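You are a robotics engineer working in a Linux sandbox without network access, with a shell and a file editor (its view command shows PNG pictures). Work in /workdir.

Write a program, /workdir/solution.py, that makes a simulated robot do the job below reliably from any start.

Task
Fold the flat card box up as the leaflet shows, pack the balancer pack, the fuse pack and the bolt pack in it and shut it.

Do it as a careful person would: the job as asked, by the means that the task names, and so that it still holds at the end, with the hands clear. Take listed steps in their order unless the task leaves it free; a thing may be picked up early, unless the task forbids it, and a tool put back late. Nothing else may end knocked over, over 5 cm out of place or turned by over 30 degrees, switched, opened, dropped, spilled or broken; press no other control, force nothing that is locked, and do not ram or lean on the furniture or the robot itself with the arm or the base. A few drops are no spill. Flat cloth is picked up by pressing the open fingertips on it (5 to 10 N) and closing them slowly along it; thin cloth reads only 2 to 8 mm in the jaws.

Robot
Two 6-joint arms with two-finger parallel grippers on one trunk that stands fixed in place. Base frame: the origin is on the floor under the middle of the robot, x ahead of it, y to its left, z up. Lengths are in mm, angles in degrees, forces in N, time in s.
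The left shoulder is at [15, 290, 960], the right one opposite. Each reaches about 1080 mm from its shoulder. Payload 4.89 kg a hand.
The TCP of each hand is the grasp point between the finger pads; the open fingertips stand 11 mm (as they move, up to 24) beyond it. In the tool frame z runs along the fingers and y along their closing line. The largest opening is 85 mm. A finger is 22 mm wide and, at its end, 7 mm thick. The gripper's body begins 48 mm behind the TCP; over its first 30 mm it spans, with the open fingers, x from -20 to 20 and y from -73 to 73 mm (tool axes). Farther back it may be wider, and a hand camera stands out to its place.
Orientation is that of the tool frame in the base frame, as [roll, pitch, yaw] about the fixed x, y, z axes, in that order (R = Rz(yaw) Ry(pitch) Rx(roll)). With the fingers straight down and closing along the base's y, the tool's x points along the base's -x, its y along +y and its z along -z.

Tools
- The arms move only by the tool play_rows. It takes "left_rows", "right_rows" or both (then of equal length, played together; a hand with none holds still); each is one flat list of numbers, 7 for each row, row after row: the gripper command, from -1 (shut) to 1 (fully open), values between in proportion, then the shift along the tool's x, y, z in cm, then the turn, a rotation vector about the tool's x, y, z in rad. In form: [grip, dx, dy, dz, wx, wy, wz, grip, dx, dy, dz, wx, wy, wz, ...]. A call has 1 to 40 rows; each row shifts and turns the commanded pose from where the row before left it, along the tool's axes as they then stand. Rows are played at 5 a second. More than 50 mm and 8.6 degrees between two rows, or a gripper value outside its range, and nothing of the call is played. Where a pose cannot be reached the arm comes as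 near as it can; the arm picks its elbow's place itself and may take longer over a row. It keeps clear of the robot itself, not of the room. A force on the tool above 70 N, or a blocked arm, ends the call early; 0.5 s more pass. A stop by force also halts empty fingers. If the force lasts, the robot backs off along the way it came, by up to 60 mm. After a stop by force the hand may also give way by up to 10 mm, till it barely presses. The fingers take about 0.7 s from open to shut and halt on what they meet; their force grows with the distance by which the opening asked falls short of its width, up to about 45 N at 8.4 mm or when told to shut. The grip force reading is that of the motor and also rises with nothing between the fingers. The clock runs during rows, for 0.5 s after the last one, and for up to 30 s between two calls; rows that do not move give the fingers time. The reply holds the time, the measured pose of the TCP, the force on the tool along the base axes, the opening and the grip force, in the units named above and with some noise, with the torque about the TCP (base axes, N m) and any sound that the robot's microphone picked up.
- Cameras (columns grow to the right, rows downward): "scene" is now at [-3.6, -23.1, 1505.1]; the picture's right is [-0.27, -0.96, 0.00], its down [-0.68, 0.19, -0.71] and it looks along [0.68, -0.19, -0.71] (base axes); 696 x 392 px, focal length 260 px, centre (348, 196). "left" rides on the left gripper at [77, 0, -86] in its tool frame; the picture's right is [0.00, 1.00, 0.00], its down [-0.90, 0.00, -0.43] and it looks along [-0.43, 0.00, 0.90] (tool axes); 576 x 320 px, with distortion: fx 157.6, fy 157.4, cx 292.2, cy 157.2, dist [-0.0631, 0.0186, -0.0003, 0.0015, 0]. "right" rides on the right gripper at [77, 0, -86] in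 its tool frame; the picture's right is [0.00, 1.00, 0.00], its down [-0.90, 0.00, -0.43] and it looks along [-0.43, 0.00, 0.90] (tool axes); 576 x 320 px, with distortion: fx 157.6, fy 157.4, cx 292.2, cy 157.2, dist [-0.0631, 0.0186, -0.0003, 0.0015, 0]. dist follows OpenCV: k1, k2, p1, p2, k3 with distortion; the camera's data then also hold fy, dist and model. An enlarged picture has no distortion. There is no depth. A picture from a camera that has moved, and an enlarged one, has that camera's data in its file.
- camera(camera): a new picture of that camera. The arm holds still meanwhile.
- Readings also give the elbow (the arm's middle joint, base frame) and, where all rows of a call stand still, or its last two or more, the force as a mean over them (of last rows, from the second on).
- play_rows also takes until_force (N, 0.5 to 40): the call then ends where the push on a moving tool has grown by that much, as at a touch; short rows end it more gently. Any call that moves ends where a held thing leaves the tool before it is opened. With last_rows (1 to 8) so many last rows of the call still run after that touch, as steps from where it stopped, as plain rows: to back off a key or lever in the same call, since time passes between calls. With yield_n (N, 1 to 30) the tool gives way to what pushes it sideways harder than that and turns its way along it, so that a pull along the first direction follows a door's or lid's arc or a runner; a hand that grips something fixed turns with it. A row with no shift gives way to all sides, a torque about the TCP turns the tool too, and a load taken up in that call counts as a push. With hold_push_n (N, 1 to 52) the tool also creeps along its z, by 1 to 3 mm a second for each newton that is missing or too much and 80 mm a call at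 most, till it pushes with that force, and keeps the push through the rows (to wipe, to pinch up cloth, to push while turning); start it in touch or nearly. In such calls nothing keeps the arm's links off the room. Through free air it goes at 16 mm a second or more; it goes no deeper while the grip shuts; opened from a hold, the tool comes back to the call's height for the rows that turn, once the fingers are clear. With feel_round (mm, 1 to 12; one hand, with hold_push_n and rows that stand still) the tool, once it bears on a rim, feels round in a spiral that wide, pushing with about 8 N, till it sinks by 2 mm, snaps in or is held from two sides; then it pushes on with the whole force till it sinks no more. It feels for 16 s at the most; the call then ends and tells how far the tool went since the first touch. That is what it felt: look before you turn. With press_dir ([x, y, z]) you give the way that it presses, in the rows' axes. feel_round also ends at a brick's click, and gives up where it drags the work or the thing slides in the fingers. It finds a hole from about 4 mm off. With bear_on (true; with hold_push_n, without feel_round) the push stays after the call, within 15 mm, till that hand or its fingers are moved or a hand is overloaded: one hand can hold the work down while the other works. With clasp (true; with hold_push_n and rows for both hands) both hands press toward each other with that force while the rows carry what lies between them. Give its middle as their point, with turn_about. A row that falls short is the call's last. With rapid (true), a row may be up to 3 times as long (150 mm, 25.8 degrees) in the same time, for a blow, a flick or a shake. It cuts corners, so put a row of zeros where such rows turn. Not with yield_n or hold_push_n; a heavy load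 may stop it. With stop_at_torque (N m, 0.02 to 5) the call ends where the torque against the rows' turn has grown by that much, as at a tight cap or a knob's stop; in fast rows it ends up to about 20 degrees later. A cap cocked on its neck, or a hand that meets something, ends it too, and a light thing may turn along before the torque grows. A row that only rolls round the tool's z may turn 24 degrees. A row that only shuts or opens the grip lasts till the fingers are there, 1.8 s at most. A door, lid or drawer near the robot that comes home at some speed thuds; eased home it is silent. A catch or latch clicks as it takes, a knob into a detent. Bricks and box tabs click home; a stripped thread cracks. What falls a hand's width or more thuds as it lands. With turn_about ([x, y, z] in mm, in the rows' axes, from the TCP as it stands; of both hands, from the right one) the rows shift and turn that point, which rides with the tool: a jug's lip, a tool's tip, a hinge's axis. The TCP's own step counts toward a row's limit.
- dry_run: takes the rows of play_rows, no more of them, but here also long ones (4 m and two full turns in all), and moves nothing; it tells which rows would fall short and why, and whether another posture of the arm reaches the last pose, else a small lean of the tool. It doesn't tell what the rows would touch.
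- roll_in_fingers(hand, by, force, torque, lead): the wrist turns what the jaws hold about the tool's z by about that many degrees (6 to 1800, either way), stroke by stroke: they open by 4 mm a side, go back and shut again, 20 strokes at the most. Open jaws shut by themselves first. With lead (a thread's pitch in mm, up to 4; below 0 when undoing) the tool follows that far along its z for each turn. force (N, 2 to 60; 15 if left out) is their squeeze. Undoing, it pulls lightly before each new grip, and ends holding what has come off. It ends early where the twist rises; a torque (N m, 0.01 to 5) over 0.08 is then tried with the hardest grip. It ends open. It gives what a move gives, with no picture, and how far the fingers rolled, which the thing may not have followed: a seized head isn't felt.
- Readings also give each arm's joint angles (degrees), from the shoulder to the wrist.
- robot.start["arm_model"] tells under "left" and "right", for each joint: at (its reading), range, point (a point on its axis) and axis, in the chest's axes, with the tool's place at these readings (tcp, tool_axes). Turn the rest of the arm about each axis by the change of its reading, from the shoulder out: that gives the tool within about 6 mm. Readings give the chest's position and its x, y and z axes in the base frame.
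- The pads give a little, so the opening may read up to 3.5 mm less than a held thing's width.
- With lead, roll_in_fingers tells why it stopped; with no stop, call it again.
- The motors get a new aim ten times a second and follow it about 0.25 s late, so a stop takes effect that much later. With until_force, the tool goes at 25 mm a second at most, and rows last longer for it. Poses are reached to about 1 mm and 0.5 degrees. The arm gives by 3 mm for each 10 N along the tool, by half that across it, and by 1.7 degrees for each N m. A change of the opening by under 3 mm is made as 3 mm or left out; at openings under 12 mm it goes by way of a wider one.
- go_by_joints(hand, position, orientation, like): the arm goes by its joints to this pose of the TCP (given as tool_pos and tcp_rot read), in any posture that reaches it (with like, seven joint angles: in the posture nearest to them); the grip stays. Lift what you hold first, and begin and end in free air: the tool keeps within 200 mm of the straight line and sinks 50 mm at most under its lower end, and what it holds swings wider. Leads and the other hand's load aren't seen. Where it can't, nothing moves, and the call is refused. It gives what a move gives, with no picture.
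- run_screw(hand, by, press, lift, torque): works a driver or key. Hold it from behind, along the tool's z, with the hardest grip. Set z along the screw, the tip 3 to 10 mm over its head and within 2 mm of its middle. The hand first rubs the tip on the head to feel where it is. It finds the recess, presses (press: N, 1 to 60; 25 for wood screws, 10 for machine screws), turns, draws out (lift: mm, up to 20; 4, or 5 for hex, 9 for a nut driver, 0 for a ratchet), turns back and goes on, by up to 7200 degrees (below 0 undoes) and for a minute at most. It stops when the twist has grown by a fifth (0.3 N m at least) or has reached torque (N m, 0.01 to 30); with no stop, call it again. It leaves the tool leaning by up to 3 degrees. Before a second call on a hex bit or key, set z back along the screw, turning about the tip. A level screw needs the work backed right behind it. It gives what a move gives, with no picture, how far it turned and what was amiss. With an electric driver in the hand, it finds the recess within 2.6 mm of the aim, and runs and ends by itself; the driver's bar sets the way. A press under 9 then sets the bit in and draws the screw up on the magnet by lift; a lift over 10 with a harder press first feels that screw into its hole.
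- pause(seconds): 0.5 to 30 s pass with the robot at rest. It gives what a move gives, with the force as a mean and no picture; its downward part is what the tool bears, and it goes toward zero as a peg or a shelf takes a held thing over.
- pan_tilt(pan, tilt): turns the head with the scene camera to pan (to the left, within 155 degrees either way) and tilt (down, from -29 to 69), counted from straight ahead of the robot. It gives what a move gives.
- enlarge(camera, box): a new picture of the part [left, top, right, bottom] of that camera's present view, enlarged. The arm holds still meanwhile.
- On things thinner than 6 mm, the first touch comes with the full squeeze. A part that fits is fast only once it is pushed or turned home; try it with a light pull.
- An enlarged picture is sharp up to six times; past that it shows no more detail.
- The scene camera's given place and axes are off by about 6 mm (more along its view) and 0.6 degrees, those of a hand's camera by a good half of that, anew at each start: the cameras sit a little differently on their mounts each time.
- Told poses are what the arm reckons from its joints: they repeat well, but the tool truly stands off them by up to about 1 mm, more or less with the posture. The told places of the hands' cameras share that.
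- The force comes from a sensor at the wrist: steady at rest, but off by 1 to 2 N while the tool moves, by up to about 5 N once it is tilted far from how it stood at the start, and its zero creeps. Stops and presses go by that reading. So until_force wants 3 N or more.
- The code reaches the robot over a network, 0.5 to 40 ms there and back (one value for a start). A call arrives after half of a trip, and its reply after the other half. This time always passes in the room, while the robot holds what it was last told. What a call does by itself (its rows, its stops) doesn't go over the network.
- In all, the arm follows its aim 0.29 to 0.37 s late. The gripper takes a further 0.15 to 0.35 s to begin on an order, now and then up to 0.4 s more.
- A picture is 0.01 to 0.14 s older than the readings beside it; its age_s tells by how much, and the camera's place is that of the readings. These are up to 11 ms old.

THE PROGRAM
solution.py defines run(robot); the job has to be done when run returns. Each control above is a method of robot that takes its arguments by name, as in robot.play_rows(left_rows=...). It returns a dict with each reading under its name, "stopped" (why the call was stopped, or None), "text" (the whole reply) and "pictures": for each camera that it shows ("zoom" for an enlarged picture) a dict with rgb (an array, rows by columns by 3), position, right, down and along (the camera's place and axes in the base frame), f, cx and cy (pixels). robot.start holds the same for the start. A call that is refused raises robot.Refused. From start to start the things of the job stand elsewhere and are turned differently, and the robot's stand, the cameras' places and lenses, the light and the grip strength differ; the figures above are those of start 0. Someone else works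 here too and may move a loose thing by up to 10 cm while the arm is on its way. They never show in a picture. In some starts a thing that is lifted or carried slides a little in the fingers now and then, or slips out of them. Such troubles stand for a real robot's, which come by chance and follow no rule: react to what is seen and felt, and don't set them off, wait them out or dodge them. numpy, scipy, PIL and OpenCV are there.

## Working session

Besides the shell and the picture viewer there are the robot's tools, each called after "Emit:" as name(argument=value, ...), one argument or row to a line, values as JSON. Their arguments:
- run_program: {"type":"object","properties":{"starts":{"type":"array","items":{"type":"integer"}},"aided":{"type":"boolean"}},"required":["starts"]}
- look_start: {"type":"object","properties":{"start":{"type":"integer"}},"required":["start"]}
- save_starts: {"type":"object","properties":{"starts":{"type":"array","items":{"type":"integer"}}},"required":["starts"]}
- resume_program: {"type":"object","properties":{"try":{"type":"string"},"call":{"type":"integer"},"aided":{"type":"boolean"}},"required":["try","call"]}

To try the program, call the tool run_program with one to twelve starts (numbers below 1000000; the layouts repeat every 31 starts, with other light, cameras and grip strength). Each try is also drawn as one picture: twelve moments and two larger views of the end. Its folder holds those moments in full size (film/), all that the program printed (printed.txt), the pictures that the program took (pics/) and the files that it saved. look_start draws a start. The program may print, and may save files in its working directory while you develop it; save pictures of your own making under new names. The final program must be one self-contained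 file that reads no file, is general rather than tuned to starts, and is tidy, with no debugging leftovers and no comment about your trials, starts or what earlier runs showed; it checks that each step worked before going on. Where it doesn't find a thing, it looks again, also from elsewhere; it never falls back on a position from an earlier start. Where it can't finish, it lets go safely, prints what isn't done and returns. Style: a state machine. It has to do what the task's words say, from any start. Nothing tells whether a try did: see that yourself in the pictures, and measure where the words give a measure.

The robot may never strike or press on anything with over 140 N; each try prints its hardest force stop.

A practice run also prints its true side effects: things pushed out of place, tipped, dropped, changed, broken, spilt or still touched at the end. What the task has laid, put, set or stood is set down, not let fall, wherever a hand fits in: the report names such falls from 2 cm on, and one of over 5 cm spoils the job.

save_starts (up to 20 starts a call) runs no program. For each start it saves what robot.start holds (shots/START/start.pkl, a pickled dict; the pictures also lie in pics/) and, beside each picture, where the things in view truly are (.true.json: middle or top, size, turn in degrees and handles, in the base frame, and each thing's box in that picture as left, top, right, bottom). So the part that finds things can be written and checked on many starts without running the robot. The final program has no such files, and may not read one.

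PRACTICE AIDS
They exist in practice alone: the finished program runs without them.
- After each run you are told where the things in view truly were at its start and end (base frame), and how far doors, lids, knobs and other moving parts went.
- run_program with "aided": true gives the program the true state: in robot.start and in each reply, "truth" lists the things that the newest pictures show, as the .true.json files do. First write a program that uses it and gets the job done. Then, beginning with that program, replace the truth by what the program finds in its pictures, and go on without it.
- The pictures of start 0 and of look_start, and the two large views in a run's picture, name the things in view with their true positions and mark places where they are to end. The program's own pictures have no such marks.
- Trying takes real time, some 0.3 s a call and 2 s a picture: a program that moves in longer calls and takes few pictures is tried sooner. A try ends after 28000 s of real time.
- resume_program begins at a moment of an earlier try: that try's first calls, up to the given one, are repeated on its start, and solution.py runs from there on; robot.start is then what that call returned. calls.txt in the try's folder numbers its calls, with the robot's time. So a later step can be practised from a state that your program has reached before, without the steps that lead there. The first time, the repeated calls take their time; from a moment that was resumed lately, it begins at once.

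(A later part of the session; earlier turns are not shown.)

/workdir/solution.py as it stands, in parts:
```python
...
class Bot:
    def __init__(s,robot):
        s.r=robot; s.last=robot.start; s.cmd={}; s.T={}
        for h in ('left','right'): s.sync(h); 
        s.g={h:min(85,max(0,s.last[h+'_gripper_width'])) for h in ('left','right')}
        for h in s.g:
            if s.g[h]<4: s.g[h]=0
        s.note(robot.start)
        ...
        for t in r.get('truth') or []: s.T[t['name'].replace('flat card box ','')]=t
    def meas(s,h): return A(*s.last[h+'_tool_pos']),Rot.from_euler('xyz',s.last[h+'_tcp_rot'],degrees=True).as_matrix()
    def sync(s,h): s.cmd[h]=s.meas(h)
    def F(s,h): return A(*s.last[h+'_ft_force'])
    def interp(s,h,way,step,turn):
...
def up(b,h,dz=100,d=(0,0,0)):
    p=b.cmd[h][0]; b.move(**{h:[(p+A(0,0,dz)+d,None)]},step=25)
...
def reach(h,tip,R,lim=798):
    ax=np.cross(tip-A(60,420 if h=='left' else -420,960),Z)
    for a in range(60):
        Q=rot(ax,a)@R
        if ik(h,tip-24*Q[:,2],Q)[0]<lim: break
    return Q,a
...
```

View /workdir/v/m.png

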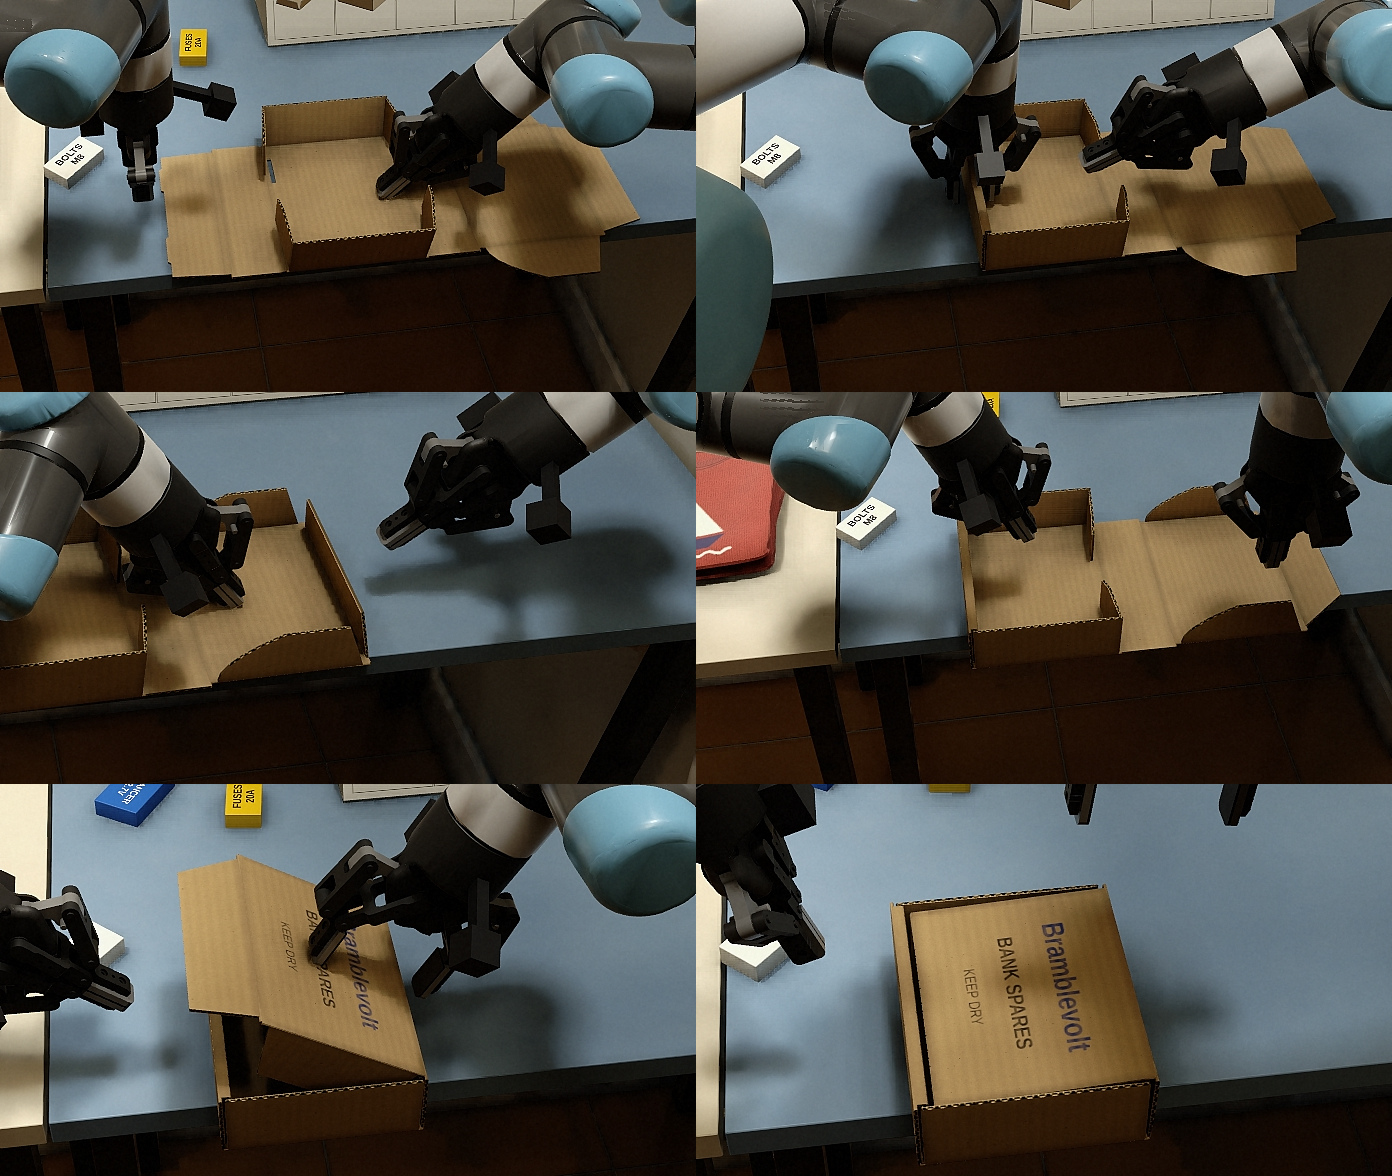

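```bash
cd /workdir && for r in 020 022 023 031 034; do echo "## $r"; cat runs/${r}_start9/printed.txt | grep -v 'changed by as much' | cut -c1-170 | head -40; done
```

```text
## 020
   iw=5 lbe=84 lfe=83 ls=80 rbe=79 rfe=85 rs=80 wt=30 [698.0, -218.0, 741.0] 180.0 0
under left t 155.5 p [700.5 -39.2 772.5] err [ 0.7 -0.4  0.3] F [ 0.4 -2.7 -1.4] w 0.0
raise left t 160.4 p [ 699.1 -159.7  837.2] err [0.5 0.4 1.6] F [-0.7 -0.6  0.8] w 0.0
   fw=91 iw=10 lbe=84 lfe=98 ls=80 rbe=79 rfe=98 rs=80 wt=46 [698.0, -218.0, 741.0] 180.0 0
open left t 163.2 p [ 699.2 -147.6  828.9] err [ 0.5 -0.6  2.6] F [-0.3 -1.9  3.2] w 46.5
   fw=92 iw=12 lbe=84 lfe=100 ls=80 rbe=79 rfe=100 rs=80 wt=48 [698.0, -218.0, 741.0] 180.0 0
down0 left t 165.6 p [ 699.4 -156.5  812.2] err [ 0.8 -0.5  4.8] F [-2.8 -0.7  7.4] w 48.0
   fw=91 iw=51 lbe=84 lfe=98 ls=81 rbe=79 rfe=98 rs=81 wt=40 [698.0, -218.0, 741.0] 180.0 0
down left t 167.7 p [ 699.1 -159.2  797.7] err [ 0.5 -1.   6.8] F [-1.  -2.3 12.2] w 51.9
   fw=88 iw=89 lbe=84 lfe=89 ls=82 rbe=79 rfe=89 rs=82 wt=31 [698.0, -218.0, 741.0] 180.0 0
down2 left t 170.7 p [ 699.1 -164.8  788.8] err [0.6 0.2 7.2] F [-1.9  2.6 11.7] w 52.5
   fw=89 iw=98 lbe=84 lfe=90 ls=84 rbe=79 rfe=90 rs=84 wt=35 [698.0, -218.0, 741.0] 180.0 0
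close left t 172.9 p [ 698.9 -160.5  787.1] err [ 0.3 -4.5  8.2] F [-1.8 -8.3 13.2] w 43.5
   fw=89 iw=106 lbe=84 lfe=90 ls=85 rbe=79 rfe=90 rs=85 wt=42 [698.0, -218.0, 741.0] 180.0 0
11.8
close left t 175.0 p [ 699.5 -151.5  780.2] err [ 0.8 -1.5  4. ] F [ 0.2 -2.3  6. ] w 18.0
   fw=90 iw=113 lbe=84 lfe=90 ls=87 rbe=79 rfe=90 rs=87 wt=55 [698.0, -218.0, 741.0] 180.0 0
3.0
close left t 177.2 p [ 699.2 -151.2  778.3] err [ 0.5 -1.2  2.1] F [ 0.7 -1.1  2.8] w 17.1
   fw=90 iw=114 lbe=84 lfe=90 ls=88 rbe=79 rfe=90 rs=88 wt=55 [698.0, -218.0, 741.0] 180.0 0
2.1
close left t 179.3 p [ 699.1 -148.2  777.1] err [ 0.4 -1.2  0.8] F [ 1.7 -2.3  1. ] w 10.8
   fw=90 iw=120 lbe=84 lfe=90 ls=88 rbe=79 rfe=90 rs=88 wt=57 [698.0, -218.0, 741.0] 180.0 0
3.3
open left t 181.7 p [ 699.4 -155.9  776.7] err [0.8 0.1 1.2] F [ 0.2 -0.9  1.3] w 30.0
   fw=89 iw=107 lbe=84 lfe=90 ls=88 rbe=79 rfe=90 rs=88 wt=49 [698.0, -218.0, 741.0] 180.0 0
## 022
   fw=90 iw=120 lbe=84 ls=88 rbe=79 rfe=90 rs=88 wt=57 [698.0, -218.0, 741.0] 180.0 0
over right t 185.2 p [ 643.3 -165.4  824.8] err [ 0.  -0.1 -0.8] F [ 2.3 -2.8 -0.9] w 0.0
   fw=90 iw=120 lbe=84 ls=88 rbe=79 rfe=90 rs=88 wt=58 [698.0, -218.0, 742.0] 180.0 0
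   TXT ['stopped in row 6 (left hand): the held thing left the tool; the commanded pose is now the measured one']
press right t 188.3 p [ 643.5 -164.4  816.8] err [0. 0. 0.] F [ 1.3 -1.   1.4] w 0.0
   fw=90 iw=118 lbe=84 ls=88 rbe=79 rfe=90 rs=88 wt=60 [698.0, -218.0, 741.0] 180.0 0
press right t 190.2 p [ 643.7 -165.8  814.3] err [ 0.4 -0.5  6.7] F [-2.8 -0.7 20.1] w 0.0
   fw=90 iw=109 lbe=84 ls=88 rbe=79 rfe=90 rs=88 wt=69 [698.0, -218.0, 741.0] 180.0 0
press right t 191.8 p [ 643.8 -166.2  813.2] err [ 0.5 -0.9 11.6] F [-6.1 -1.3 35.5] w 0.0
   fw=90 iw=109 lbe=84 ls=88 rbe=79 rfe=90 rs=88 wt=70 [698.0, -218.0, 741.0] 180.0 0
press right t 193.1 p [ 643.8 -166.2  813.2] err [ 0.5 -0.9 11.6] F [-6.  -1.  35.4] w 0.0
   fw=90 iw=109 lbe=84 ls=88 rbe=79 rfe=90 rs=88 wt=70 [698.0, -218.0, 741.0] 180.0 0
press right t 194.7 p [ 643.9 -166.8  812.4] err [ 0.6 -1.5 16.8] F [-10.5  -0.4  51.2] w 0.0
   fw=90 iw=108 lbe=84 ls=88 rbe=79 rfe=90 rs=88 wt=70 [698.0, -218.0, 741.0] 180.0 0
press right t 196.0 p [ 643.9 -166.8  812.4] err [ 0.6 -1.5 16.8] F [-10.4  -0.3  50.7] w 0.0
   fw=90 iw=108 lbe=84 ls=88 rbe=79 rfe=90 rs=88 wt=70 [698.0, -218.0, 741.0] 180.0 0
press right t 197.6 p [ 644.3 -166.8  807.7] err [ 1.  -1.5 18.1] F [-8.  -0.2 52.6] w 10.5
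   fw=90 iw=108 lbe=84 ls=88 rbe=79 rfe=90 rs=88 wt=70 [698.0, -218.0, 741.0] 180.0 0
over right t 200.3 p [ 643.2 -265.7  857.1] err [ 0.4 -0.4 -0.5] F [ 1.8 -1.8 -0.7] w 0.0
   fw=90 iw=110 lbe=84 ls=88 rbe=79 rfe=90 rs=88 wt=68 [698.0, -218.0, 742.0] 179.0 0
open left t 203.6 p [ 698.9 -147.6  777. ] err [-0.2  0.6  0. ] F [-0.3 -1.   1.2] w 30.3
   fw=88 iw=100 lbe=84 ls=88 rbe=79 rfe=90 rs=88 wt=55 [698.0, -209.0, 742.0] 180.0 0
## 023
   fw=90 iw=120 lbe=84 ls=88 rbe=79 rfe=90 rs=88 wt=57 [698.0, -218.0, 741.0] 180.0 0
over right t 185.2 p [ 642.2 -166.1  825.8] err [-1.1 -0.8  0.2] F [ 1.9 -2.8 -0.6] w 0.0
     [90.4, 57.5, 119.8, 87.8] 10.8 3.1 [-0.6 -0.3  2.7]
press right t 187.9 p [ 642.4 -165.4  816.5] err [-0.9 -0.1  2.9] F [ 0.5 -1.6  7.8] w 0.0
     [90.4, 58.6, 119.1, 87.9] 10.5 1.6 [ 0.9 -0.1  2.6]
   TXT ['stopped in row 4 (left hand): the held thing left the tool; the commanded pose is now the measured one']
press right t 189.6 p [ 642.8 -165.5  814.9] err [0. 0. 0.] F [ 0.5 -1.2  3.5] w 0.0
     [90.0, 74.6, 104.5, 88.6] 10.5 1.6 [ 0.3 -0.2  0. ]
   TXT ['heard: click, click', 'heard: click, click']
press right t 191.5 p [ 642.9 -166.3  812.5] err [-0.4 -1.   7.9] F [-7.9 -2.6 26.3] w 0.0
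     [90.0, 82.0, 97.8, 88.9] 9.6 0.7 [ 0.5  0.5 -0.6]
     [89.9, 83.6, 96.8, 88.9] 9.6 4.8 [-0.9  1.   1.1]
     [89.9, 83.8, 96.6, 88.9] 9.3 13.0 [-1.5  0.2  1.6]
     [89.9, 84.2, 96.3, 89.0] 9.3 22.9 [ 3.  -0.6  1.3]
press right t 200.1 p [ 643.3 -166.3  811.9] err [ 0.  -1.  10.3] F [-6.2 -1.6 33. ] w 0.0
     [89.9, 85.2, 95.3, 89.0] 9.3 22.5 [ 3.6 -1.1  0.6]
press right t 201.7 p [ 643.2 -166.7  810.9] err [-0.1 -1.4 15.3] F [-10.2  -1.3  48.4] w 0.0
     [90.0, 86.7, 93.8, 89.1] 9.3 23.0 [ 4.5 -2.3  0.3]
over right t 204.4 p [ 642.5 -265.1  857. ] err [-0.3  0.2 -0.6] F [ 1.9 -1.8 -0.9] w 0.0
     [89.7, 87.0, 93.6, 89.1] 9.3 22.6 [-0.9  0.1  1.8]
open left t 207.5 p [ 699.  -147.   775.9] err [-0.1  1.2 -1.1] F [ 0.  -0.4  0.2] w 30.3
     [89.5, 85.6, 93.7, 89.1] 30.3 0.0 [ 0.  -0.4  0.2]
## 031
   fw=90 iw=85 lbe=96 ls=90 rbe=97 rfe=90 rlw=92 rs=90 wt=95 [668.0, -108.0, 742.0] 179.0 0
bear left t 347.0 p [ 667.6 -115.2  768.5] err [-0.3  0.3  0.2] F [-8.  -0.1 29.1] w 0.0
in right t 351.1 p [ 571.3 -315.5  720.6] err [ 0.3 -0.8  0.1] F [-1.  -0.1 -0.2] w 0.0
raise right t 359.8 p [ 572.  -189.5  879.6] err [-0.2  0.4 -0.1] F [-0.1 -1.6  0.3] w 0.0
   bw=40 fw=90 iw=86 lbe=96 ls=90 l=8 lf=41 rbe=97 rfe=90 rlw=92 rs=90 wt=94 [668.0, -108.0, 741.0] 180.0 0
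bear left t 370.6 p [667.2 -22.6 814.3] err [-0.8  0.2 -4.1] F [-5.6 -3.4 26.6] w 0.0
up right t 376.0 p [ 667.  -196.6  889.5] err [-1.   0.3 -0.4] F [ 1.9 -3.3 -0.8] w 0.0
    a,l,f,w,w,e,e [90.6, 5.5, 40.6, 92.1, 90.4, 96.8, 95.5] [669.0, -108.0, 742.0] 0
over right t 380.0 p [ 667.9 -156.   829.5] err [-0.1 -0.1  1.3] F [ 1.1 -3.7  4.9] w 85.5
    a,l,f,w,w,e,e [90.4, 56.6, 37.6, 92.1, 90.4, 96.8, 95.5] [669.0, -108.0, 741.0] 0
    a,l,f,w,w,e,e [90.6, 57.4, 31.0, 92.1, 90.4, 96.7, 95.5] [668.0, -106.0, 741.0] 0
## 034
   bw=91 fw=90 iw=86 lbe=96 llw=90 ls=90 l=74 lf=46 rbe=97 rfe=90 rlw=92 rs=90 wt=94 [669.0, -111.0, 741.0] -180.0 0
    a,l,f,w,w,e,e [88.2, 66.9, 46.1, 92.1, 90.4, 96.6, 95.5] [669.0, -106.0, 741.0] 0
bend left t 405.0 p [669.  -21.3 823.8] err [ 0.   0.7 -1.1] F [1.  4.1 0.6] w 0.0
bend right t 405.0 p [ 669.4 -157.9  815.6] err [ 0.4 -0.9  0.9] F [ 0.4 -4.4  4.9] w 86.7
    a,l,f,w,w,e,e [85.0, 68.9, 75.6, 92.1, 90.4, 89.8, 89.9] [669.0, -109.0, 741.0] 0
tuck left t 407.2 p [668.6 -37.4 822.1] err [-0.4  0.6 -1.8] F [0.9 3.2 0.4] w 0.0
tuck right t 407.2 p [ 669.5 -158.   815.8] err [ 0.5 -1.   1.1] F [ 0.3 -4.5  4.7] w 86.4
    a,l,f,w,w,e,e [84.9, 68.8, 99.3, 92.0, 90.4, 89.7, 89.9] [669.0, -109.0, 741.0] 0
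tuck left t 408.9 p [668.4 -37.7 822.5] err [-0.6  0.3 -1.4] F [0.2 2.3 0.4] w 0.0
tuck right t 408.9 p [ 669.3 -152.7  808.7] err [ 0.3 -1.1 -0.3] F [ 1.3 -3.5  3.8] w 86.4
    a,l,f,w,w,e,e [86.5, 78.9, 102.1, 91.9, 90.3, 89.7, 89.9] [669.0, -109.0, 741.0] 0
    a,l,f,w,w,e,e [86.6, 79.8, 94.0, 91.9, 90.3, 89.7, 89.8] [669.0, -103.0, 741.0] 0
shut right t 419.2 p [ 669.3 -145.1  799. ] err [0.3 0.2 1. ] F [-1.5 -1.   4.4] w 85.5
    a,l,f,w,w,e,e [87.9, 94.9, 84.9, 91.4, 90.0, 89.5, 89.5] [669.0, -100.0, 741.0] 0
    a,l,f,w,w,e,e [87.9, 94.9, 84.9, 91.4, 90.0, 89.5, 89.5] [669.0, -100.0, 741.0] 0
    a,l,f,w,w,e,e [87.9, 94.9, 84.9, 91.4, 90.0, 89.5, 89.5] [669.0, -100.0, 741.0] 0
    a,l,f,w,w,e,e [87.9, 94.9, 84.9, 91.4, 90.0, 89.5, 89.5] [669.0, -100.0, 741.0] 0
```

```bash
mkdir -p /workdir/src && cd /workdir && cat > src/1_base.py <<'E'
"""Folds the flat card box, packs the three packs in it and shuts it.

Lengths are in mm, angles in degrees, forces in N. The box's own frame has its origin on the
table under the middle of the floor, x toward the robot (once the box is laid out), y toward
the lid and z up.
"""
import math
from collections import Counter, namedtuple

import cv2
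import numpy as np
from scipy.spatial.transform import Rotation

X, Y, Z = np.eye(3)


class Trouble(Exception):
    """A step did not work out."""


# ---------------------------------------------------------------- geometry

def vec(*values):
    return np.array(values, float)


def unit(v):
    return np.asarray(v, float) / np.linalg.norm(v)


def sin_cos(angle):
    return math.sin(math.radians(angle)), math.cos(math.radians(angle))


def wrap(angle, period=360):
    return (angle + period / 2) % period - period / 2


def turn(axis, angle):
    x, y, z = unit(axis)
    s, c = sin_cos(angle)
    K = np.array([[0, -z, y], [z, 0, -x], [-y, x, 0]])
    return np.eye(3) + s * K + (1 - c) * K @ K


def tool_axes(along, camera):
    """Orientation with the fingers along one direction and the camera toward another."""
    z = unit(along)
    x = unit(camera - z * (camera @ z))
    return np.c_[x, np.cross(z, x), z]


def leaning(toward_y, toward_x=0, roll=0):
    """Fingers down with the camera toward x, then rolled, and the hand's body leant over."""
    return turn(Y, toward_x) @ turn(X, -toward_y) @ turn(Z, roll) @ tool_axes(-Z, X)


# ---------------------------------------------------------------- the arms

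Pose = namedtuple("Pose", "p R grip")

FULL_GRIP = 85
PAD_HALF_WIDTH = 11
PAD_THICKNESS = 6.5
STRETCH_LIMIT = 803          # shoulder to first wrist joint; the straight arm has 817
ROLL_LIMIT = 166


def tip_reach(grip):
    """How far the fingertips stand beyond the TCP."""
    return math.sqrt(57.5 ** 2 - (grip / 2 - 5.6) ** 2) - 33.2


def lowest_tip(R, grip=0):
    """The point of the fingertips that meets a level top first, in tool axes."""
    corners = np.array([(x * PAD_HALF_WIDTH, y * (grip / 2 + PAD_THICKNESS), tip_reach(grip))
                        for x in (-1, 1) for y in (-1, 1)])
    height = corners @ R[2]
    return corners[height < height.min() + 0.5].mean(0)


def finger_points(grip):
    """Points along the outer edges of both fingers, in tool axes."""
    tip, half = tip_reach(grip), grip / 2
    lines = [[(11, half + 6.5, tip), (11, half + 6.5, tip - 36)],
             [(11, half, tip), (11, half, tip - 36)],
             [(7, half + 12.5, tip - 7), (7, half + 30, tip - 44), (6, 62, -65)],
             [(19.5, half + 8, tip - 44), (19.5, 20, -90)]]
    quarter = np.concatenate([np.linspace(a, b, 19) for line in lines for a, b in zip(line, line[1:])])
    return np.concatenate([quarter * (x, y, 1) for x in (-1, 1) for y in (-1, 1)])


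def hand_points(grip):
    """The fingers, the palm, the wrist, the camera and the box opposite it, in tool axes."""
    rings = [(radius * c, radius * s, z) for radius, z in ((38, -100), (38, -135), (42, -170), (60, -205), (60, -280))
             for s, c in map(sin_cos, range(0, 360, 20))]
    blocks = [(x, y, z) for x in (-55, 64, 82, 100) for y in (-16, 0, 16) for z in (-122, -102, -82)]
    return np.concatenate([finger_points(grip), rings, blocks])


class Hand:
    """One arm: its readings, where it is aimed and what it can reach."""

    def __init__(self, name, reply):
        self.name = name
        self.side = 1 if name == "left" else -1
        self.shoulder = vec(60, 420 * self.side, 960)
        self.bearing = None
        self.read(reply)
        self.aim = Pose(self.p, self.R, min(self.width, FULL_GRIP))

    def read(self, reply):
        self.p = vec(*reply[self.name + "_tool_pos"])
        self.R = Rotation.from_euler("xyz", reply[self.name + "_tcp_rot"], degrees=True).as_matrix()
        self.force = vec(*reply[self.name + "_ft_force"])
        self.width = reply[self.name + "_gripper_width"]

    def sync(self):
        self.aim = Pose(self.p, self.R, self.aim.grip)

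    def shifted(self, shift):
        return self.aim._replace(p=self.aim.p + shift)

    def gripping(self, grip):
        return self.aim._replace(grip=grip)

    def posture(self, p, R):
        """The arm's stretch and the last joint's roll at a pose."""
        wrist = p - 242 * R[:, 2] - self.shoulder
        swing = math.atan2(wrist[1], wrist[0]) + self.side * math.asin(134 / max(134, math.hypot(*wrist[:2])))
        s, c = math.sin(swing), math.cos(swing)
        ahead = R[0, 2] * c + R[1, 2] * s
        link = unit((-R[2, 2] * c, -R[2, 2] * s, ahead))
        joint = wrist - 100 * link
        stretch = math.hypot(joint[0] * c + joint[1] * s, joint[2])
        return stretch, math.degrees(math.atan2(link @ R[:, 1], -link @ R[:, 0]))

    def reaches(self, pose):
        stretch, roll = self.posture(pose.p, pose.R)
        return stretch < STRETCH_LIMIT + 5 and abs(roll) < ROLL_LIMIT

    def lean_to_reach(self, tip, R, axis):
        """R, turned about the axis as far as it takes to get the fingertips to a point."""
        for angle in range(45):
            leant = turn(axis, angle) @ R
            if self.posture(tip - tip_reach(0) * leant[:, 2], leant)[0] < STRETCH_LIMIT - 5:
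                return leant
        raise Trouble(f"the {self.name} hand does not reach the box")

    def sweep(self, start, goal, count=12):
        """Poses along a line; the hand rolls the way round that its last joint allows."""
        def split(R):
            axis = np.cross(-Z, R[:, 2])
            tilt = axis * math.acos(min(1, -R[2, 2])) / max(np.linalg.norm(axis), 1e-9)
            camera = Rotation.from_rotvec(-tilt).apply(R[:, 0])
            return tilt, math.degrees(math.atan2(camera[1], camera[0]))

        (tilt0, roll0), (tilt1, roll1) = split(start.R), split(goal.R)
        joint = self.posture(goal.p, goal.R)[1] - self.posture(start.p, start.R)[1]
        roll = joint + wrap(roll1 - roll0 - joint)
        tilt1 = turn(Z, -roll) @ tilt1
        return [Pose(start.p + (goal.p - start.p) * t,
                     turn(Z, roll * t) @ Rotation.from_rotvec(tilt0 + (tilt1 - tilt0) * t).as_matrix()
                     @ leaning(0, 0, roll0), goal.grip) for t in np.linspace(0, 1, count + 1)[1:]]


def steps_between(start, goal, step, twist):
    angle = np.degrees(Rotation.from_matrix(start.R.T @ goal.R).magnitude())
    return max(1, math.ceil(max(np.linalg.norm(goal.p - start.p) / step, angle / twist)))


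def subdivide(start, way, step, twist):
    poses = []
    for goal in way:
        count = steps_between(start, goal, step, twist)
        spin = Rotation.from_matrix(start.R.T @ goal.R).as_rotvec()
        poses += [Pose(start.p + (goal.p - start.p) * t, start.R @ Rotation.from_rotvec(spin * t).as_matrix(),
                       goal.grip) for t in np.linspace(0, 1, count + 1)[1:]]
        start = goal
    return poses


class Arms:
    """Turns ways through poses into rows and keeps the hands' readings up to date."""

    def __init__(self, robot):
        self.robot = robot
        self.left, self.right = self.hands = Hand("left", robot.start), Hand("right", robot.start)
        self.clicks = 0

    def play(self, paths, **options):
        """One call of play_rows; gives the reason if it was stopped."""
        for hand, path in paths.items():
            rows = []
            for pose in path:
                rows += [2 * pose.grip / FULL_GRIP - 1, *(hand.aim.R.T @ (pose.p - hand.aim.p) / 10),
                         *Rotation.from_matrix(hand.aim.R.T @ pose.R).as_rotvec()]
                hand.aim = pose
            options[hand.name + "_rows"] = [float(value) for value in rows]
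        reply = self.robot.play_rows(**options)
        self.clicks += str(reply.get("heard", "")).count("click")
        for hand in self.hands:
            hand.read(reply)
            if reply["stopped"] or hand not in paths:
                hand.sync()
        return reply["stopped"]

    def move(self, ways, step=40, twist=8, still=0, carrying=False):
        """Takes each hand through its poses, then rests there for so many rows."""
        for _ in range(4):
            paths = {hand: subdivide(hand.aim, way, step, twist) for hand, way in ways.items()}
            length = max(map(len, paths.values())) + still
            paths = {hand: path + path[-1:] * (length - len(path)) for hand, path in paths.items()}
            for first in range(0, length, 40):
                stopped = self.play({hand: path[first:first + 40] for hand, path in paths.items()})
                if stopped:
                    break
            else:
                return
            if carrying or "left the tool" not in stopped:
                break
            misses = sum(np.linalg.norm([pose.p - hand.p for pose in path[first:first + 40]], axis=1)
                         for hand, path in paths.items())
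            ways = {hand: path[first + int(np.argmin(misses)):] for hand, path in paths.items()}
            still = 0
        raise Trouble(stopped)

    def feel(self, hand, pose, force, step=2):
        """Goes slowly toward a pose; tells whether it touched something on the way."""
        stopped = self.play({hand: subdivide(hand.aim, [pose], step, 8)[:40]}, until_force=force)
        if stopped and "left the tool" in stopped:
            raise Trouble(stopped)
        return bool(stopped)

    def travel(self, goals, height):
        """Takes hands up to a height, across, and down to their goals."""
        ways = {}
        for hand, goal in goals.items():
            start, end = (pose._replace(p=vec(*pose.p[:2], max(pose.p[2], height))) for pose in (hand.aim, goal))
            ways[hand] = [start, *hand.sweep(start, end, steps_between(start, end, 45, 7.5)), goal]
        self.move(ways, step=46, still=2)
        for hand, goal in goals.items():
            hand.sync()
            if np.linalg.norm(hand.p - goal.p) > 15:
                raise Trouble(f"the {hand.name} hand fell short of its goal")

    def bear(self, hand, force, place):
        """Presses straight down and keeps on pressing while the other hand works."""
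        hand.bearing = place
        self.play({hand: [hand.aim] * 3}, hold_push_n=force, bear_on=True, press_dir=list(map(float, -hand.aim.R[2])))
        hand.sync()
        if hand.force[2] < force / 3:
            raise Trouble(f"the {hand.name} hand found nothing to hold down")

    def lift(self, hand, by):
        """Goes straight up, off whatever the hand presses on."""
        hand.sync()
        hand.bearing = None
        self.move({hand: [hand.shifted(Z * by)]}, step=25, still=2)
        hand.sync()
E
cat > dev/d1.py <<'E'

import pickle
def run(robot):
    A=Arms(robot); L,Rr=A.hands; log=[]
    def keep(tag,r):
        k=list(r['pictures'])[0]; log.append((tag,r['pictures'][k],r.get('truth'),{h.name:(h.p,h.R,h.width) for h in A.hands})); return r
    def proj(pic,P):
        d=np.asarray(P)-pic['position']; z=d@pic['along']; return np.stack([pic['cx']+pic['f']*(d@pic['right'])/z,pic['cy']+pic['f']*(d@pic['down'])/z],-1)
    mount={h.name:{k:(h.R.T@(v-h.p*(k=='position')) if k in('position','right','down','along') else v) for k,v in robot.start['pictures'][h.name].items()} for h in A.hands}
    def zoom(tag,cam,P):
        if cam=='scene': pic=wide
        else:
            h=L if cam=='left' else Rr
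            pic={k:(h.R@v+h.p*(k=='position') if k in('position','right','down','along') else v) for k,v in mount[cam].items()}
        uv=proj(pic,P); H,W=pic['rgb'].shape[:2]; b=[*np.clip(uv.min(0),0,(W,H)),*np.clip(uv.max(0),0,(W,H))]
        r=keep(tag,robot.enlarge(camera=cam,box=[float(v) for v in b])); print(tag,np.round(b),r['pictures']['zoom']['rgb'].shape,r['pictures']['zoom']['f'])
        return {t['name']:t for t in r['truth']}
    D=turn(Z,180)@leaning(0)
    rest={L:Pose(vec(480,300,1000),D,0),Rr:Pose(vec(400,-540,1000),D,85)}
    A.travel(rest,1000)
    print([h.posture(h.p,h.R) for h in A.hands])
    wide=keep('wide',robot.camera(camera='scene'))['pictures']['scene']
    T=zoom('table','scene',[(x,y,740) for x in (540,1200) for y in (130,-720)])
    def boxpose(T):
        c=vec(*T['flat card box']['centre']); d=vec(*T['flat card box lid flap']['centre'])-c
        return c-Z,np.degrees(np.arctan2(d[1],d[0]))-90
    def corners(c,yaw): return [c+turn(Z,yaw)@vec(x,y,0) for x in(-165,165) for y in (-210,330)]
    c,yaw=boxpose(T); B=turn(Z,yaw)
    zoom('blank','scene',corners(c,yaw))
    for h,spots in ((Rr,((60,0,80),(60,150,-80))),(L,((110,-130,80),(130,-90,-80)))):
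        for x,y,roll in spots:
            p=c+B@vec(x,y,150); R=h.lean_to_reach(p,B@leaning(0,0,roll),np.cross(p-h.shoulder,Z))
            A.travel({h:Pose(p,R,85)},900); print(h.posture(h.p,h.R),robot.pause(seconds=.5)[h.name+'_joint angles'])
            zoom('cal',h.name,corners(c,yaw))
        if h is L:
            for n in ('balancer pack','bolt pack'):
                p=vec(*T[n]['centre'])+Z*90; R=h.lean_to_reach(p,D,np.cross(p-h.shoulder,Z)) if np.linalg.norm((p-h.shoulder)[:2])<1040 else None
                if R is None: continue
                A.travel({h:Pose(p-24*R[:,2],R,85)},880); zoom('pack',h.name,[p+vec(x,y,-95) for x in(-120,120) for y in (-120,120)])
        A.travel({h:rest[h]},900)
    # drag test: straight toward the robot and square
    p=c+B@vec(0,40,0); R=Rr.lean_to_reach(p,B@leaning(0),B@Y); o=R@lowest_tip(R,85)
    A.travel({Rr:Pose(p+Z*8-o,R,85)},860)
    A.move({Rr:[Pose(p-Z*8-o,R,85)]},step=4,still=2); print('F',Rr.force)
    G=turn(Z,wrap(180-yaw)); c2=c+vec(-50,-30,0)
    A.move({Rr:[Pose(c2+G@(Rr.aim.p-c),G@R,85)]},step=15,twist=4,still=2); print('F',Rr.force)
    A.lift(Rr,40); A.travel({Rr:rest[Rr]},900)
    c3,y3=boxpose(zoom('blank2','scene',corners(c2,180))); print('DRAG',c,yaw%360,'->',c3-c,y3%360)
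    pickle.dump(log,open('log.pkl','wb'))
E
cat src/1_base.py dev/d1.py > solution.py; python3 - <<'E'
import pickle,numpy as np
exec(open('/workdir/src/1_base.py').read())
st=pickle.load(open('/workdir/shots/0/start.pkl','rb'))
for n in('left','right'):
    h=Hand(n,st); print(h.posture(h.p,h.R),h.posture(h.p,turn(Z,30)@h.R),st[n+'_joint angles'])
    a=Pose(h.p,turn(Z,180)@leaning(20,10,140),0); b=Pose(h.p,turn(Z,180)@leaning(-30,0,-130),0)
    w=h.sweep(a,b); print([round(h.posture(q.p,q.R)[1]) for q in [a]+w],np.abs(w[-1].R-b.R).max())
E
grep -h heard runs/023_start9/printed.txt | head -3
```

```text
(589.0158670293295, -19.144510591788798) (588.8501360883123, -49.1569713252891) [19.1, 10.5, 0.0, 87.8, 98.3, 89.9, 19.1]
[-170, 154, 123, 92, 56, 15, -27, -68, -107, -140, -169, 161, 123] 2.220446049250313e-16
(439.1136634126858, -14.315710750637507) (439.1136634126858, -44.315710750637514) [-14.4, -4.8, 0.0, 115.1, 110.3, 90.0, -14.4]
[-169, 157, 127, 97, 62, 21, -22, -66, -105, -137, -164, 167, 131] 2.220446049250313e-16
   TXT ['heard: click, click', 'heard: click, click']
```

Emit:
run_program(
  starts=[0,8],
  aided=true,
)

```text
start 0: the program crashed; ended at 15 s after 9 calls; force stops 0; side effects: none; picture: runs/035_start0/film.png
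truly, at the start (base frame, mm): flat card box middle [752.0, -297.0, 741.0], turned 147.0 degrees; balancer pack middle [889.0, -6.0, 749.0], turned 141.0 degrees; flat card box inside top [751.0, -299.0, 743.0], turned 147.0 degrees; fuse pack middle [934.0, -94.0, 748.0], turned -33.0 degrees; bolt pack middle [717.0, -8.0, 748.0], turned 142.0 degrees; flat card box right lid wing middle [550.0, -406.0, 741.0], turned to 0.0 degrees (shut 90.0, open 0.0); flat card box right back ear middle [597.0, -315.0, 741.0], turned to 0.0 degrees (shut 90.0, open 0.0); flat card box lid middle [642.0, -463.0, 741.0], turned to -0.0 degrees (shut 90.0, open 0.0); flat card box lid flap middle [591.0, -539.0, 741.0], turned to 0.0 degrees (shut 90.0, open 0.0); flat card box back wall middle [695.0, -382.0, 741.0], turned to -0.0 degrees (shut 90.0, open 0.0); flat card box right side middle [652.0, -231.0, 741.0], turned to 0.0 degrees (shut 90.0, open 0.0); flat card box left lid wing middle [730.0, -525.0, 741.0], turned to 0.0 degrees (shut 90.0, open 0.0); flat card box left back ear middle [796.0, -446.0, 741.0], turned to 0.0 degrees (shut 90.0, open 0.0); flat card box right front ear middle [707.0, -148.0, 741.0], turned to -0.0 degrees (shut 90.0, open 0.0); folded red t-shirt middle [790.0, 253.0, 771.0], turned -89.0 degrees; folded red t-shirt middle [794.0, 246.0, 750.0], turned -91.0 degrees
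truly, at the end (base frame, mm): flat card box middle [752.0, -297.0, 741.0], turned 147.0 degrees; balancer pack middle [889.0, -6.0, 749.0], turned 141.0 degrees; flat card box inside top [751.0, -299.0, 743.0], turned 147.0 degrees; fuse pack middle [934.0, -94.0, 748.0], turned -33.0 degrees; bolt pack middle [717.0, -8.0, 748.0], turned 142.0 degrees; flat card box right back ear middle [597.0, -315.0, 741.0], turned to 0.0 degrees (shut 90.0, open 0.0); flat card box back wall middle [695.0, -382.0, 741.0], turned to -0.0 degrees (shut 90.0, open 0.0); flat card box right side middle [652.0, -231.0, 741.0], turned to 0.0 degrees (shut 90.0, open 0.0); flat card box right lid wing middle [550.0, -406.0, 741.0], turned to 0.0 degrees (shut 90.0, open 0.0); flat card box lid middle [642.0, -463.0, 741.0], turned to -0.0 degrees (shut 90.0, open 0.0); flat card box left back ear middle [796.0, -446.0, 741.0], turned to 0.0 degrees (shut 90.0, open 0.0); flat card box right front ear middle [707.0, -148.0, 741.0], turned to -0.0 degrees (shut 90.0, open 0.0); flat card box left lid wing middle [730.0, -525.0, 741.0], turned to 0.0 degrees (shut 90.0, open 0.0); flat card box left side middle [851.0, -363.0, 741.0], turned to -0.0 degrees (shut 90.0, open 0.0); flat card box front wall middle [808.0, -212.0, 741.0], turned to -0.0 degrees (shut 90.0, open 0.0); flat card box lid flap middle [591.0, -539.0, 741.0], turned to 0.0 degrees (shut 90.0, open 0.0)
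truly, parts that move: flat card box right lid wing turns from 90 (shut) to 0 (open) degrees: 0 at the start, 0 to 0 on the way, 0 at the end; flat card box right back ear turns from 90 (shut) to 0 (open) degrees: 0 at the start, 0 to 0 on the way, 0 at the end; flat card box lid turns from 90 (shut) to 0 (open) degrees: -0 at the start, -0 to -0 on the way, -0 at the end; flat card box lid flap turns from 90 (shut) to 0 (open) degrees: 0 at the start, 0 to 0 on the way, 0 at the end; flat card box back wall turns from 90 (shut) to 0 (open) degrees: -0 at the start, -0 to -0 on the way, -0 at the end; flat card box right side turns from 90 (shut) to 0 (open) degrees: 0 at the start, 0 to 0 on the way, 0 at the end; flat card box left lid wing turns from 90 (shut) to 0 (open) degrees: 0 at the start, 0 to 0 on the way, 0 at the end; flat card box left back ear turns from 90 (shut) to 0 (open) degrees: 0 at the start, 0 to 0 on the way, 0 at the end
[(422.8235902741539, 1.969746235357727), (366.75135552957994, -41.20749363309893)]
table [256. 125. 478. 256.] (392, 696, 3) 780.2
blank [300. 159. 444. 241.] (392, 696, 3) 1247.1
(571.901922907878, -44.21419941161792) [2.0, 29.3, 0.0, 91.2, 120.6, 90.0, -44.2]
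cal [  0.   0. 365. 241.] (320, 576, 3) 198.1
Traceback (most recent call last):
  File "solution.py", line 293, in run
    A.travel({h:Pose(p,R,85)},900); print(h.posture(h.p,h.R),robot.pause(seconds=.5)[h.name+'_joint angles'])
    ~~~~~~~~^^^^^^^^^^^^^^^^^^^^^^
  File "solution.py", line 245, in travel
    raise Trouble(f"the {hand.name} hand fell short of its goal")
<run_path>.Trouble: the right hand fell short of its goal

start 8: the program crashed; ended at 3 s after 3 calls; force stops 0; side effects: none; picture: runs/035_start8/film.png
truly, at the start (base frame, mm): flat card box middle [874.0, -387.0, 741.0], turned 156.0 degrees; balancer pack middle [903.0, -93.0, 749.0], turned 82.0 degrees; flat card box inside top [873.0, -388.0, 743.0], turned 156.0 degrees; fuse pack middle [802.0, -168.0, 748.0], turned -167.0 degrees; bolt pack middle [797.0, -70.0, 748.0], turned 141.0 degrees; flat card box right back ear middle [724.0, -429.0, 741.0], turned to 0.0 degrees (shut 90.0, open 0.0); flat card box right lid wing middle [693.0, -526.0, 741.0], turned to 0.0 degrees (shut 90.0, open 0.0); flat card box right side middle [765.0, -338.0, 741.0], turned to -0.0 degrees (shut 90.0, open 0.0); flat card box back wall middle [832.0, -480.0, 741.0], turned to -0.0 degrees (shut 90.0, open 0.0); flat card box right front ear middle [806.0, -247.0, 741.0], turned to -0.0 degrees (shut 90.0, open 0.0); flat card box lid middle [792.0, -568.0, 741.0], turned to -0.0 degrees (shut 90.0, open 0.0); flat card box lid flap middle [755.0, -651.0, 741.0], turned to 0.0 degrees (shut 90.0, open 0.0); flat card box front wall middle [915.0, -294.0, 741.0], turned to -0.0 degrees (shut 90.0, open 0.0); folded red t-shirt middle [940.0, 153.0, 771.0], turned -89.0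 degrees
truly, at the end (base frame, mm): flat card box middle [874.0, -387.0, 741.0], turned 156.0 degrees; balancer pack middle [903.0, -93.0, 749.0], turned 82.0 degrees; flat card box inside top [873.0, -388.0, 743.0], turned 156.0 degrees; fuse pack middle [802.0, -168.0, 748.0], turned -167.0 degrees; bolt pack middle [797.0, -70.0, 748.0], turned 141.0 degrees; flat card box right lid wing middle [693.0, -526.0, 741.0], turned to 0.0 degrees (shut 90.0, open 0.0); flat card box right back ear middle [724.0, -429.0, 741.0], turned to 0.0 degrees (shut 90.0, open 0.0)
truly, parts that move: flat card box right back ear turns from 90 (shut) to 0 (open) degrees: 0 at the start, 0 to 0 on the way, 0 at the end; flat card box right lid wing turns from 90 (shut) to 0 (open) degrees: 0 at the start, 0 to 0 on the way, 0 at the end; flat card box right side turns from 90 (shut) to 0 (open) degrees: -0 at the start, -0 to -0 on the way, -0 at the end; flat card box back wall turns from 90 (shut) to 0 (open) degrees: -0 at the start, -0 to -0 on the way, -0 at the end; flat card box right front ear turns from 90 (shut) to 0 (open) degrees: -0 at the start, -0 to -0 on the way, -0 at the end; flat card box lid turns from 90 (shut) to 0 (open) degrees: -0 at the start, -0 to -0 on the way, -0 at the end; flat card box lid flap turns from 90 (shut) to 0 (open) degrees: 0 at the start, 0 to 0 on the way, 0 at the end; flat card box front wall turns from 90 (shut) to 0 (open) degrees: -0 at the start, -0 to -0 on the way, -0 at the end
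[(423.25276060046286, 1.9201782808546994), (367.24199573149536, -41.16243450264182)]
table [263. 144. 484. 272.] (392, 696, 3) 791.2
Traceback (most recent call last):
  File "solution.py", line 288, in run
    c,yaw=boxpose(T); B=turn(Z,yaw)
          ~~~~~~~^^^
  File "solution.py", line 285, in boxpose
    c=vec(*T['flat card box']['centre']); d=vec(*T['flat card box lid flap']['centre'])-c
                                                 ~^^^^^^^^^^^^^^^^^^^^^^^^^^
KeyError: 'flat card box lid flap'
```

```bash
cd /workdir && sed -i 's/joint = self.posture(goal.p, goal.R)\[1\] - self.posture(start.p, start.R)\[1\]/joint = self.posture(start.p, start.R)[1] - self.posture(goal.p, goal.R)[1]/' src/1_base.py && python3 - <<'E'
import pickle,numpy as np,glob
exec(open('/workdir/src/1_base.py').read())
st=pickle.load(open('/workdir/shots/0/start.pkl','rb'))
for n in('left','right'):
    h=Hand(n,st)
    a=Pose(h.p,turn(Z,180)@leaning(20,10,140),0); b=Pose(h.p,turn(Z,180)@leaning(-30,0,-130),0)
    w=h.sweep(a,b); print([round(h.posture(q.p,q.R)[1]) for q in [a]+w],np.abs(w[-1].R-b.R).max())
from PIL import Image
fs=[f for s in (0,8) for f in sorted(glob.glob(f'/workdir/runs/035_start{s}/pics/*.png')) if '000_' not in f]; print(fs)
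o=Image.new('RGB',(696*2,392*3))
for k,f in enumerate(fs): o.paste(Image.open(f),((k%2)*696,(k//2)*392))
o.save('/workdir/v/m.png')
E
```

```text
[-170, -145, -121, -96, -73, -50, -27, -3, 21, 45, 70, 95, 123] 9.992007221626409e-16
[-169, -143, -118, -93, -69, -45, -22, 2, 26, 51, 77, 104, 131] 3.3306690738754696e-16
['/workdir/runs/035_start0/pics/002_scene.png', '/workdir/runs/035_start0/pics/003_zoom.png', '/workdir/runs/035_start0/pics/004_zoom.png', '/workdir/runs/035_start0/pics/007_zoom.png', '/workdir/runs/035_start8/pics/002_scene.png', '/workdir/runs/035_start8/pics/003_zoom.png']
```

View /workdir/v/m.png

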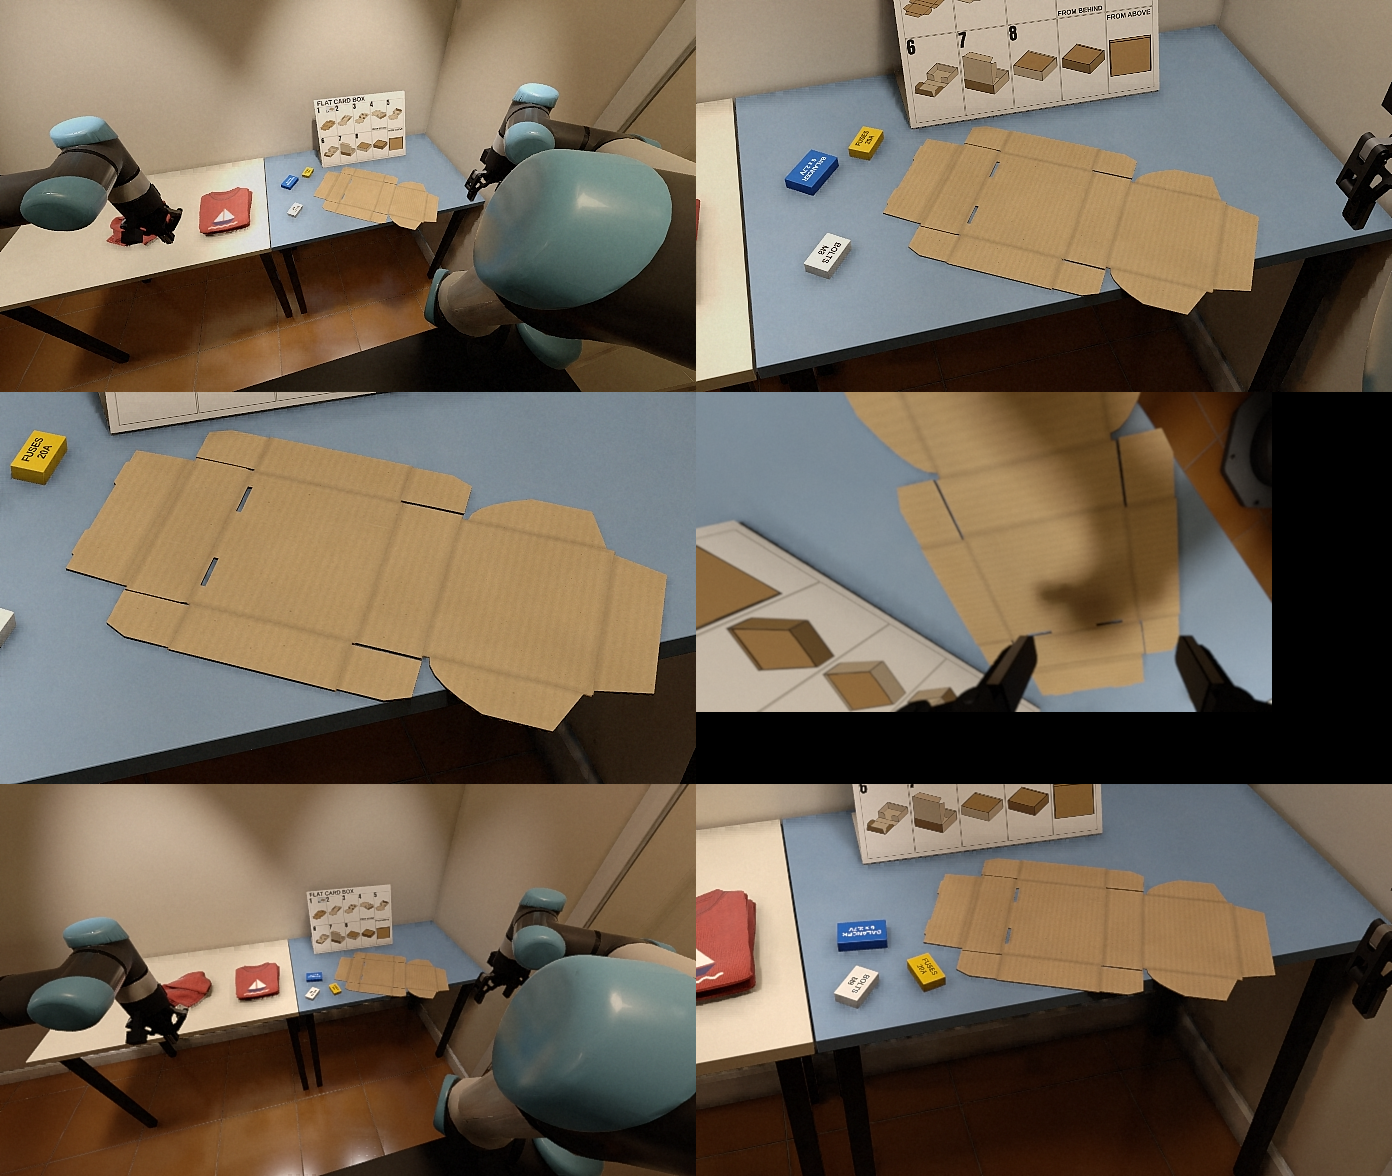

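```bash
cd /workdir && python3 - <<'E'
s=open('dev/d1.py').read()
s=s.replace("d=vec(*T['flat card box lid flap']['centre'])-c\n        return c-Z,np.degrees(np.arctan2(d[1],d[0]))-90","\n        return c-Z,T['flat card box']['yaw']")
s=s.replace("print(tag,np.round(b),r['pictures']['zoom']['rgb'].shape,r['pictures']['zoom']['f'])","pass").replace("; print(h.posture(h.p,h.R),robot.pause(seconds=.5)[h.name+'_joint angles'])","").replace("    print([h.posture(h.p,h.R) for h in A.hands])\n","")
open('dev/d1.py','w').write(s)
E
cat src/1_base.py dev/d1.py > solution.py
```

```text
(no output)
```

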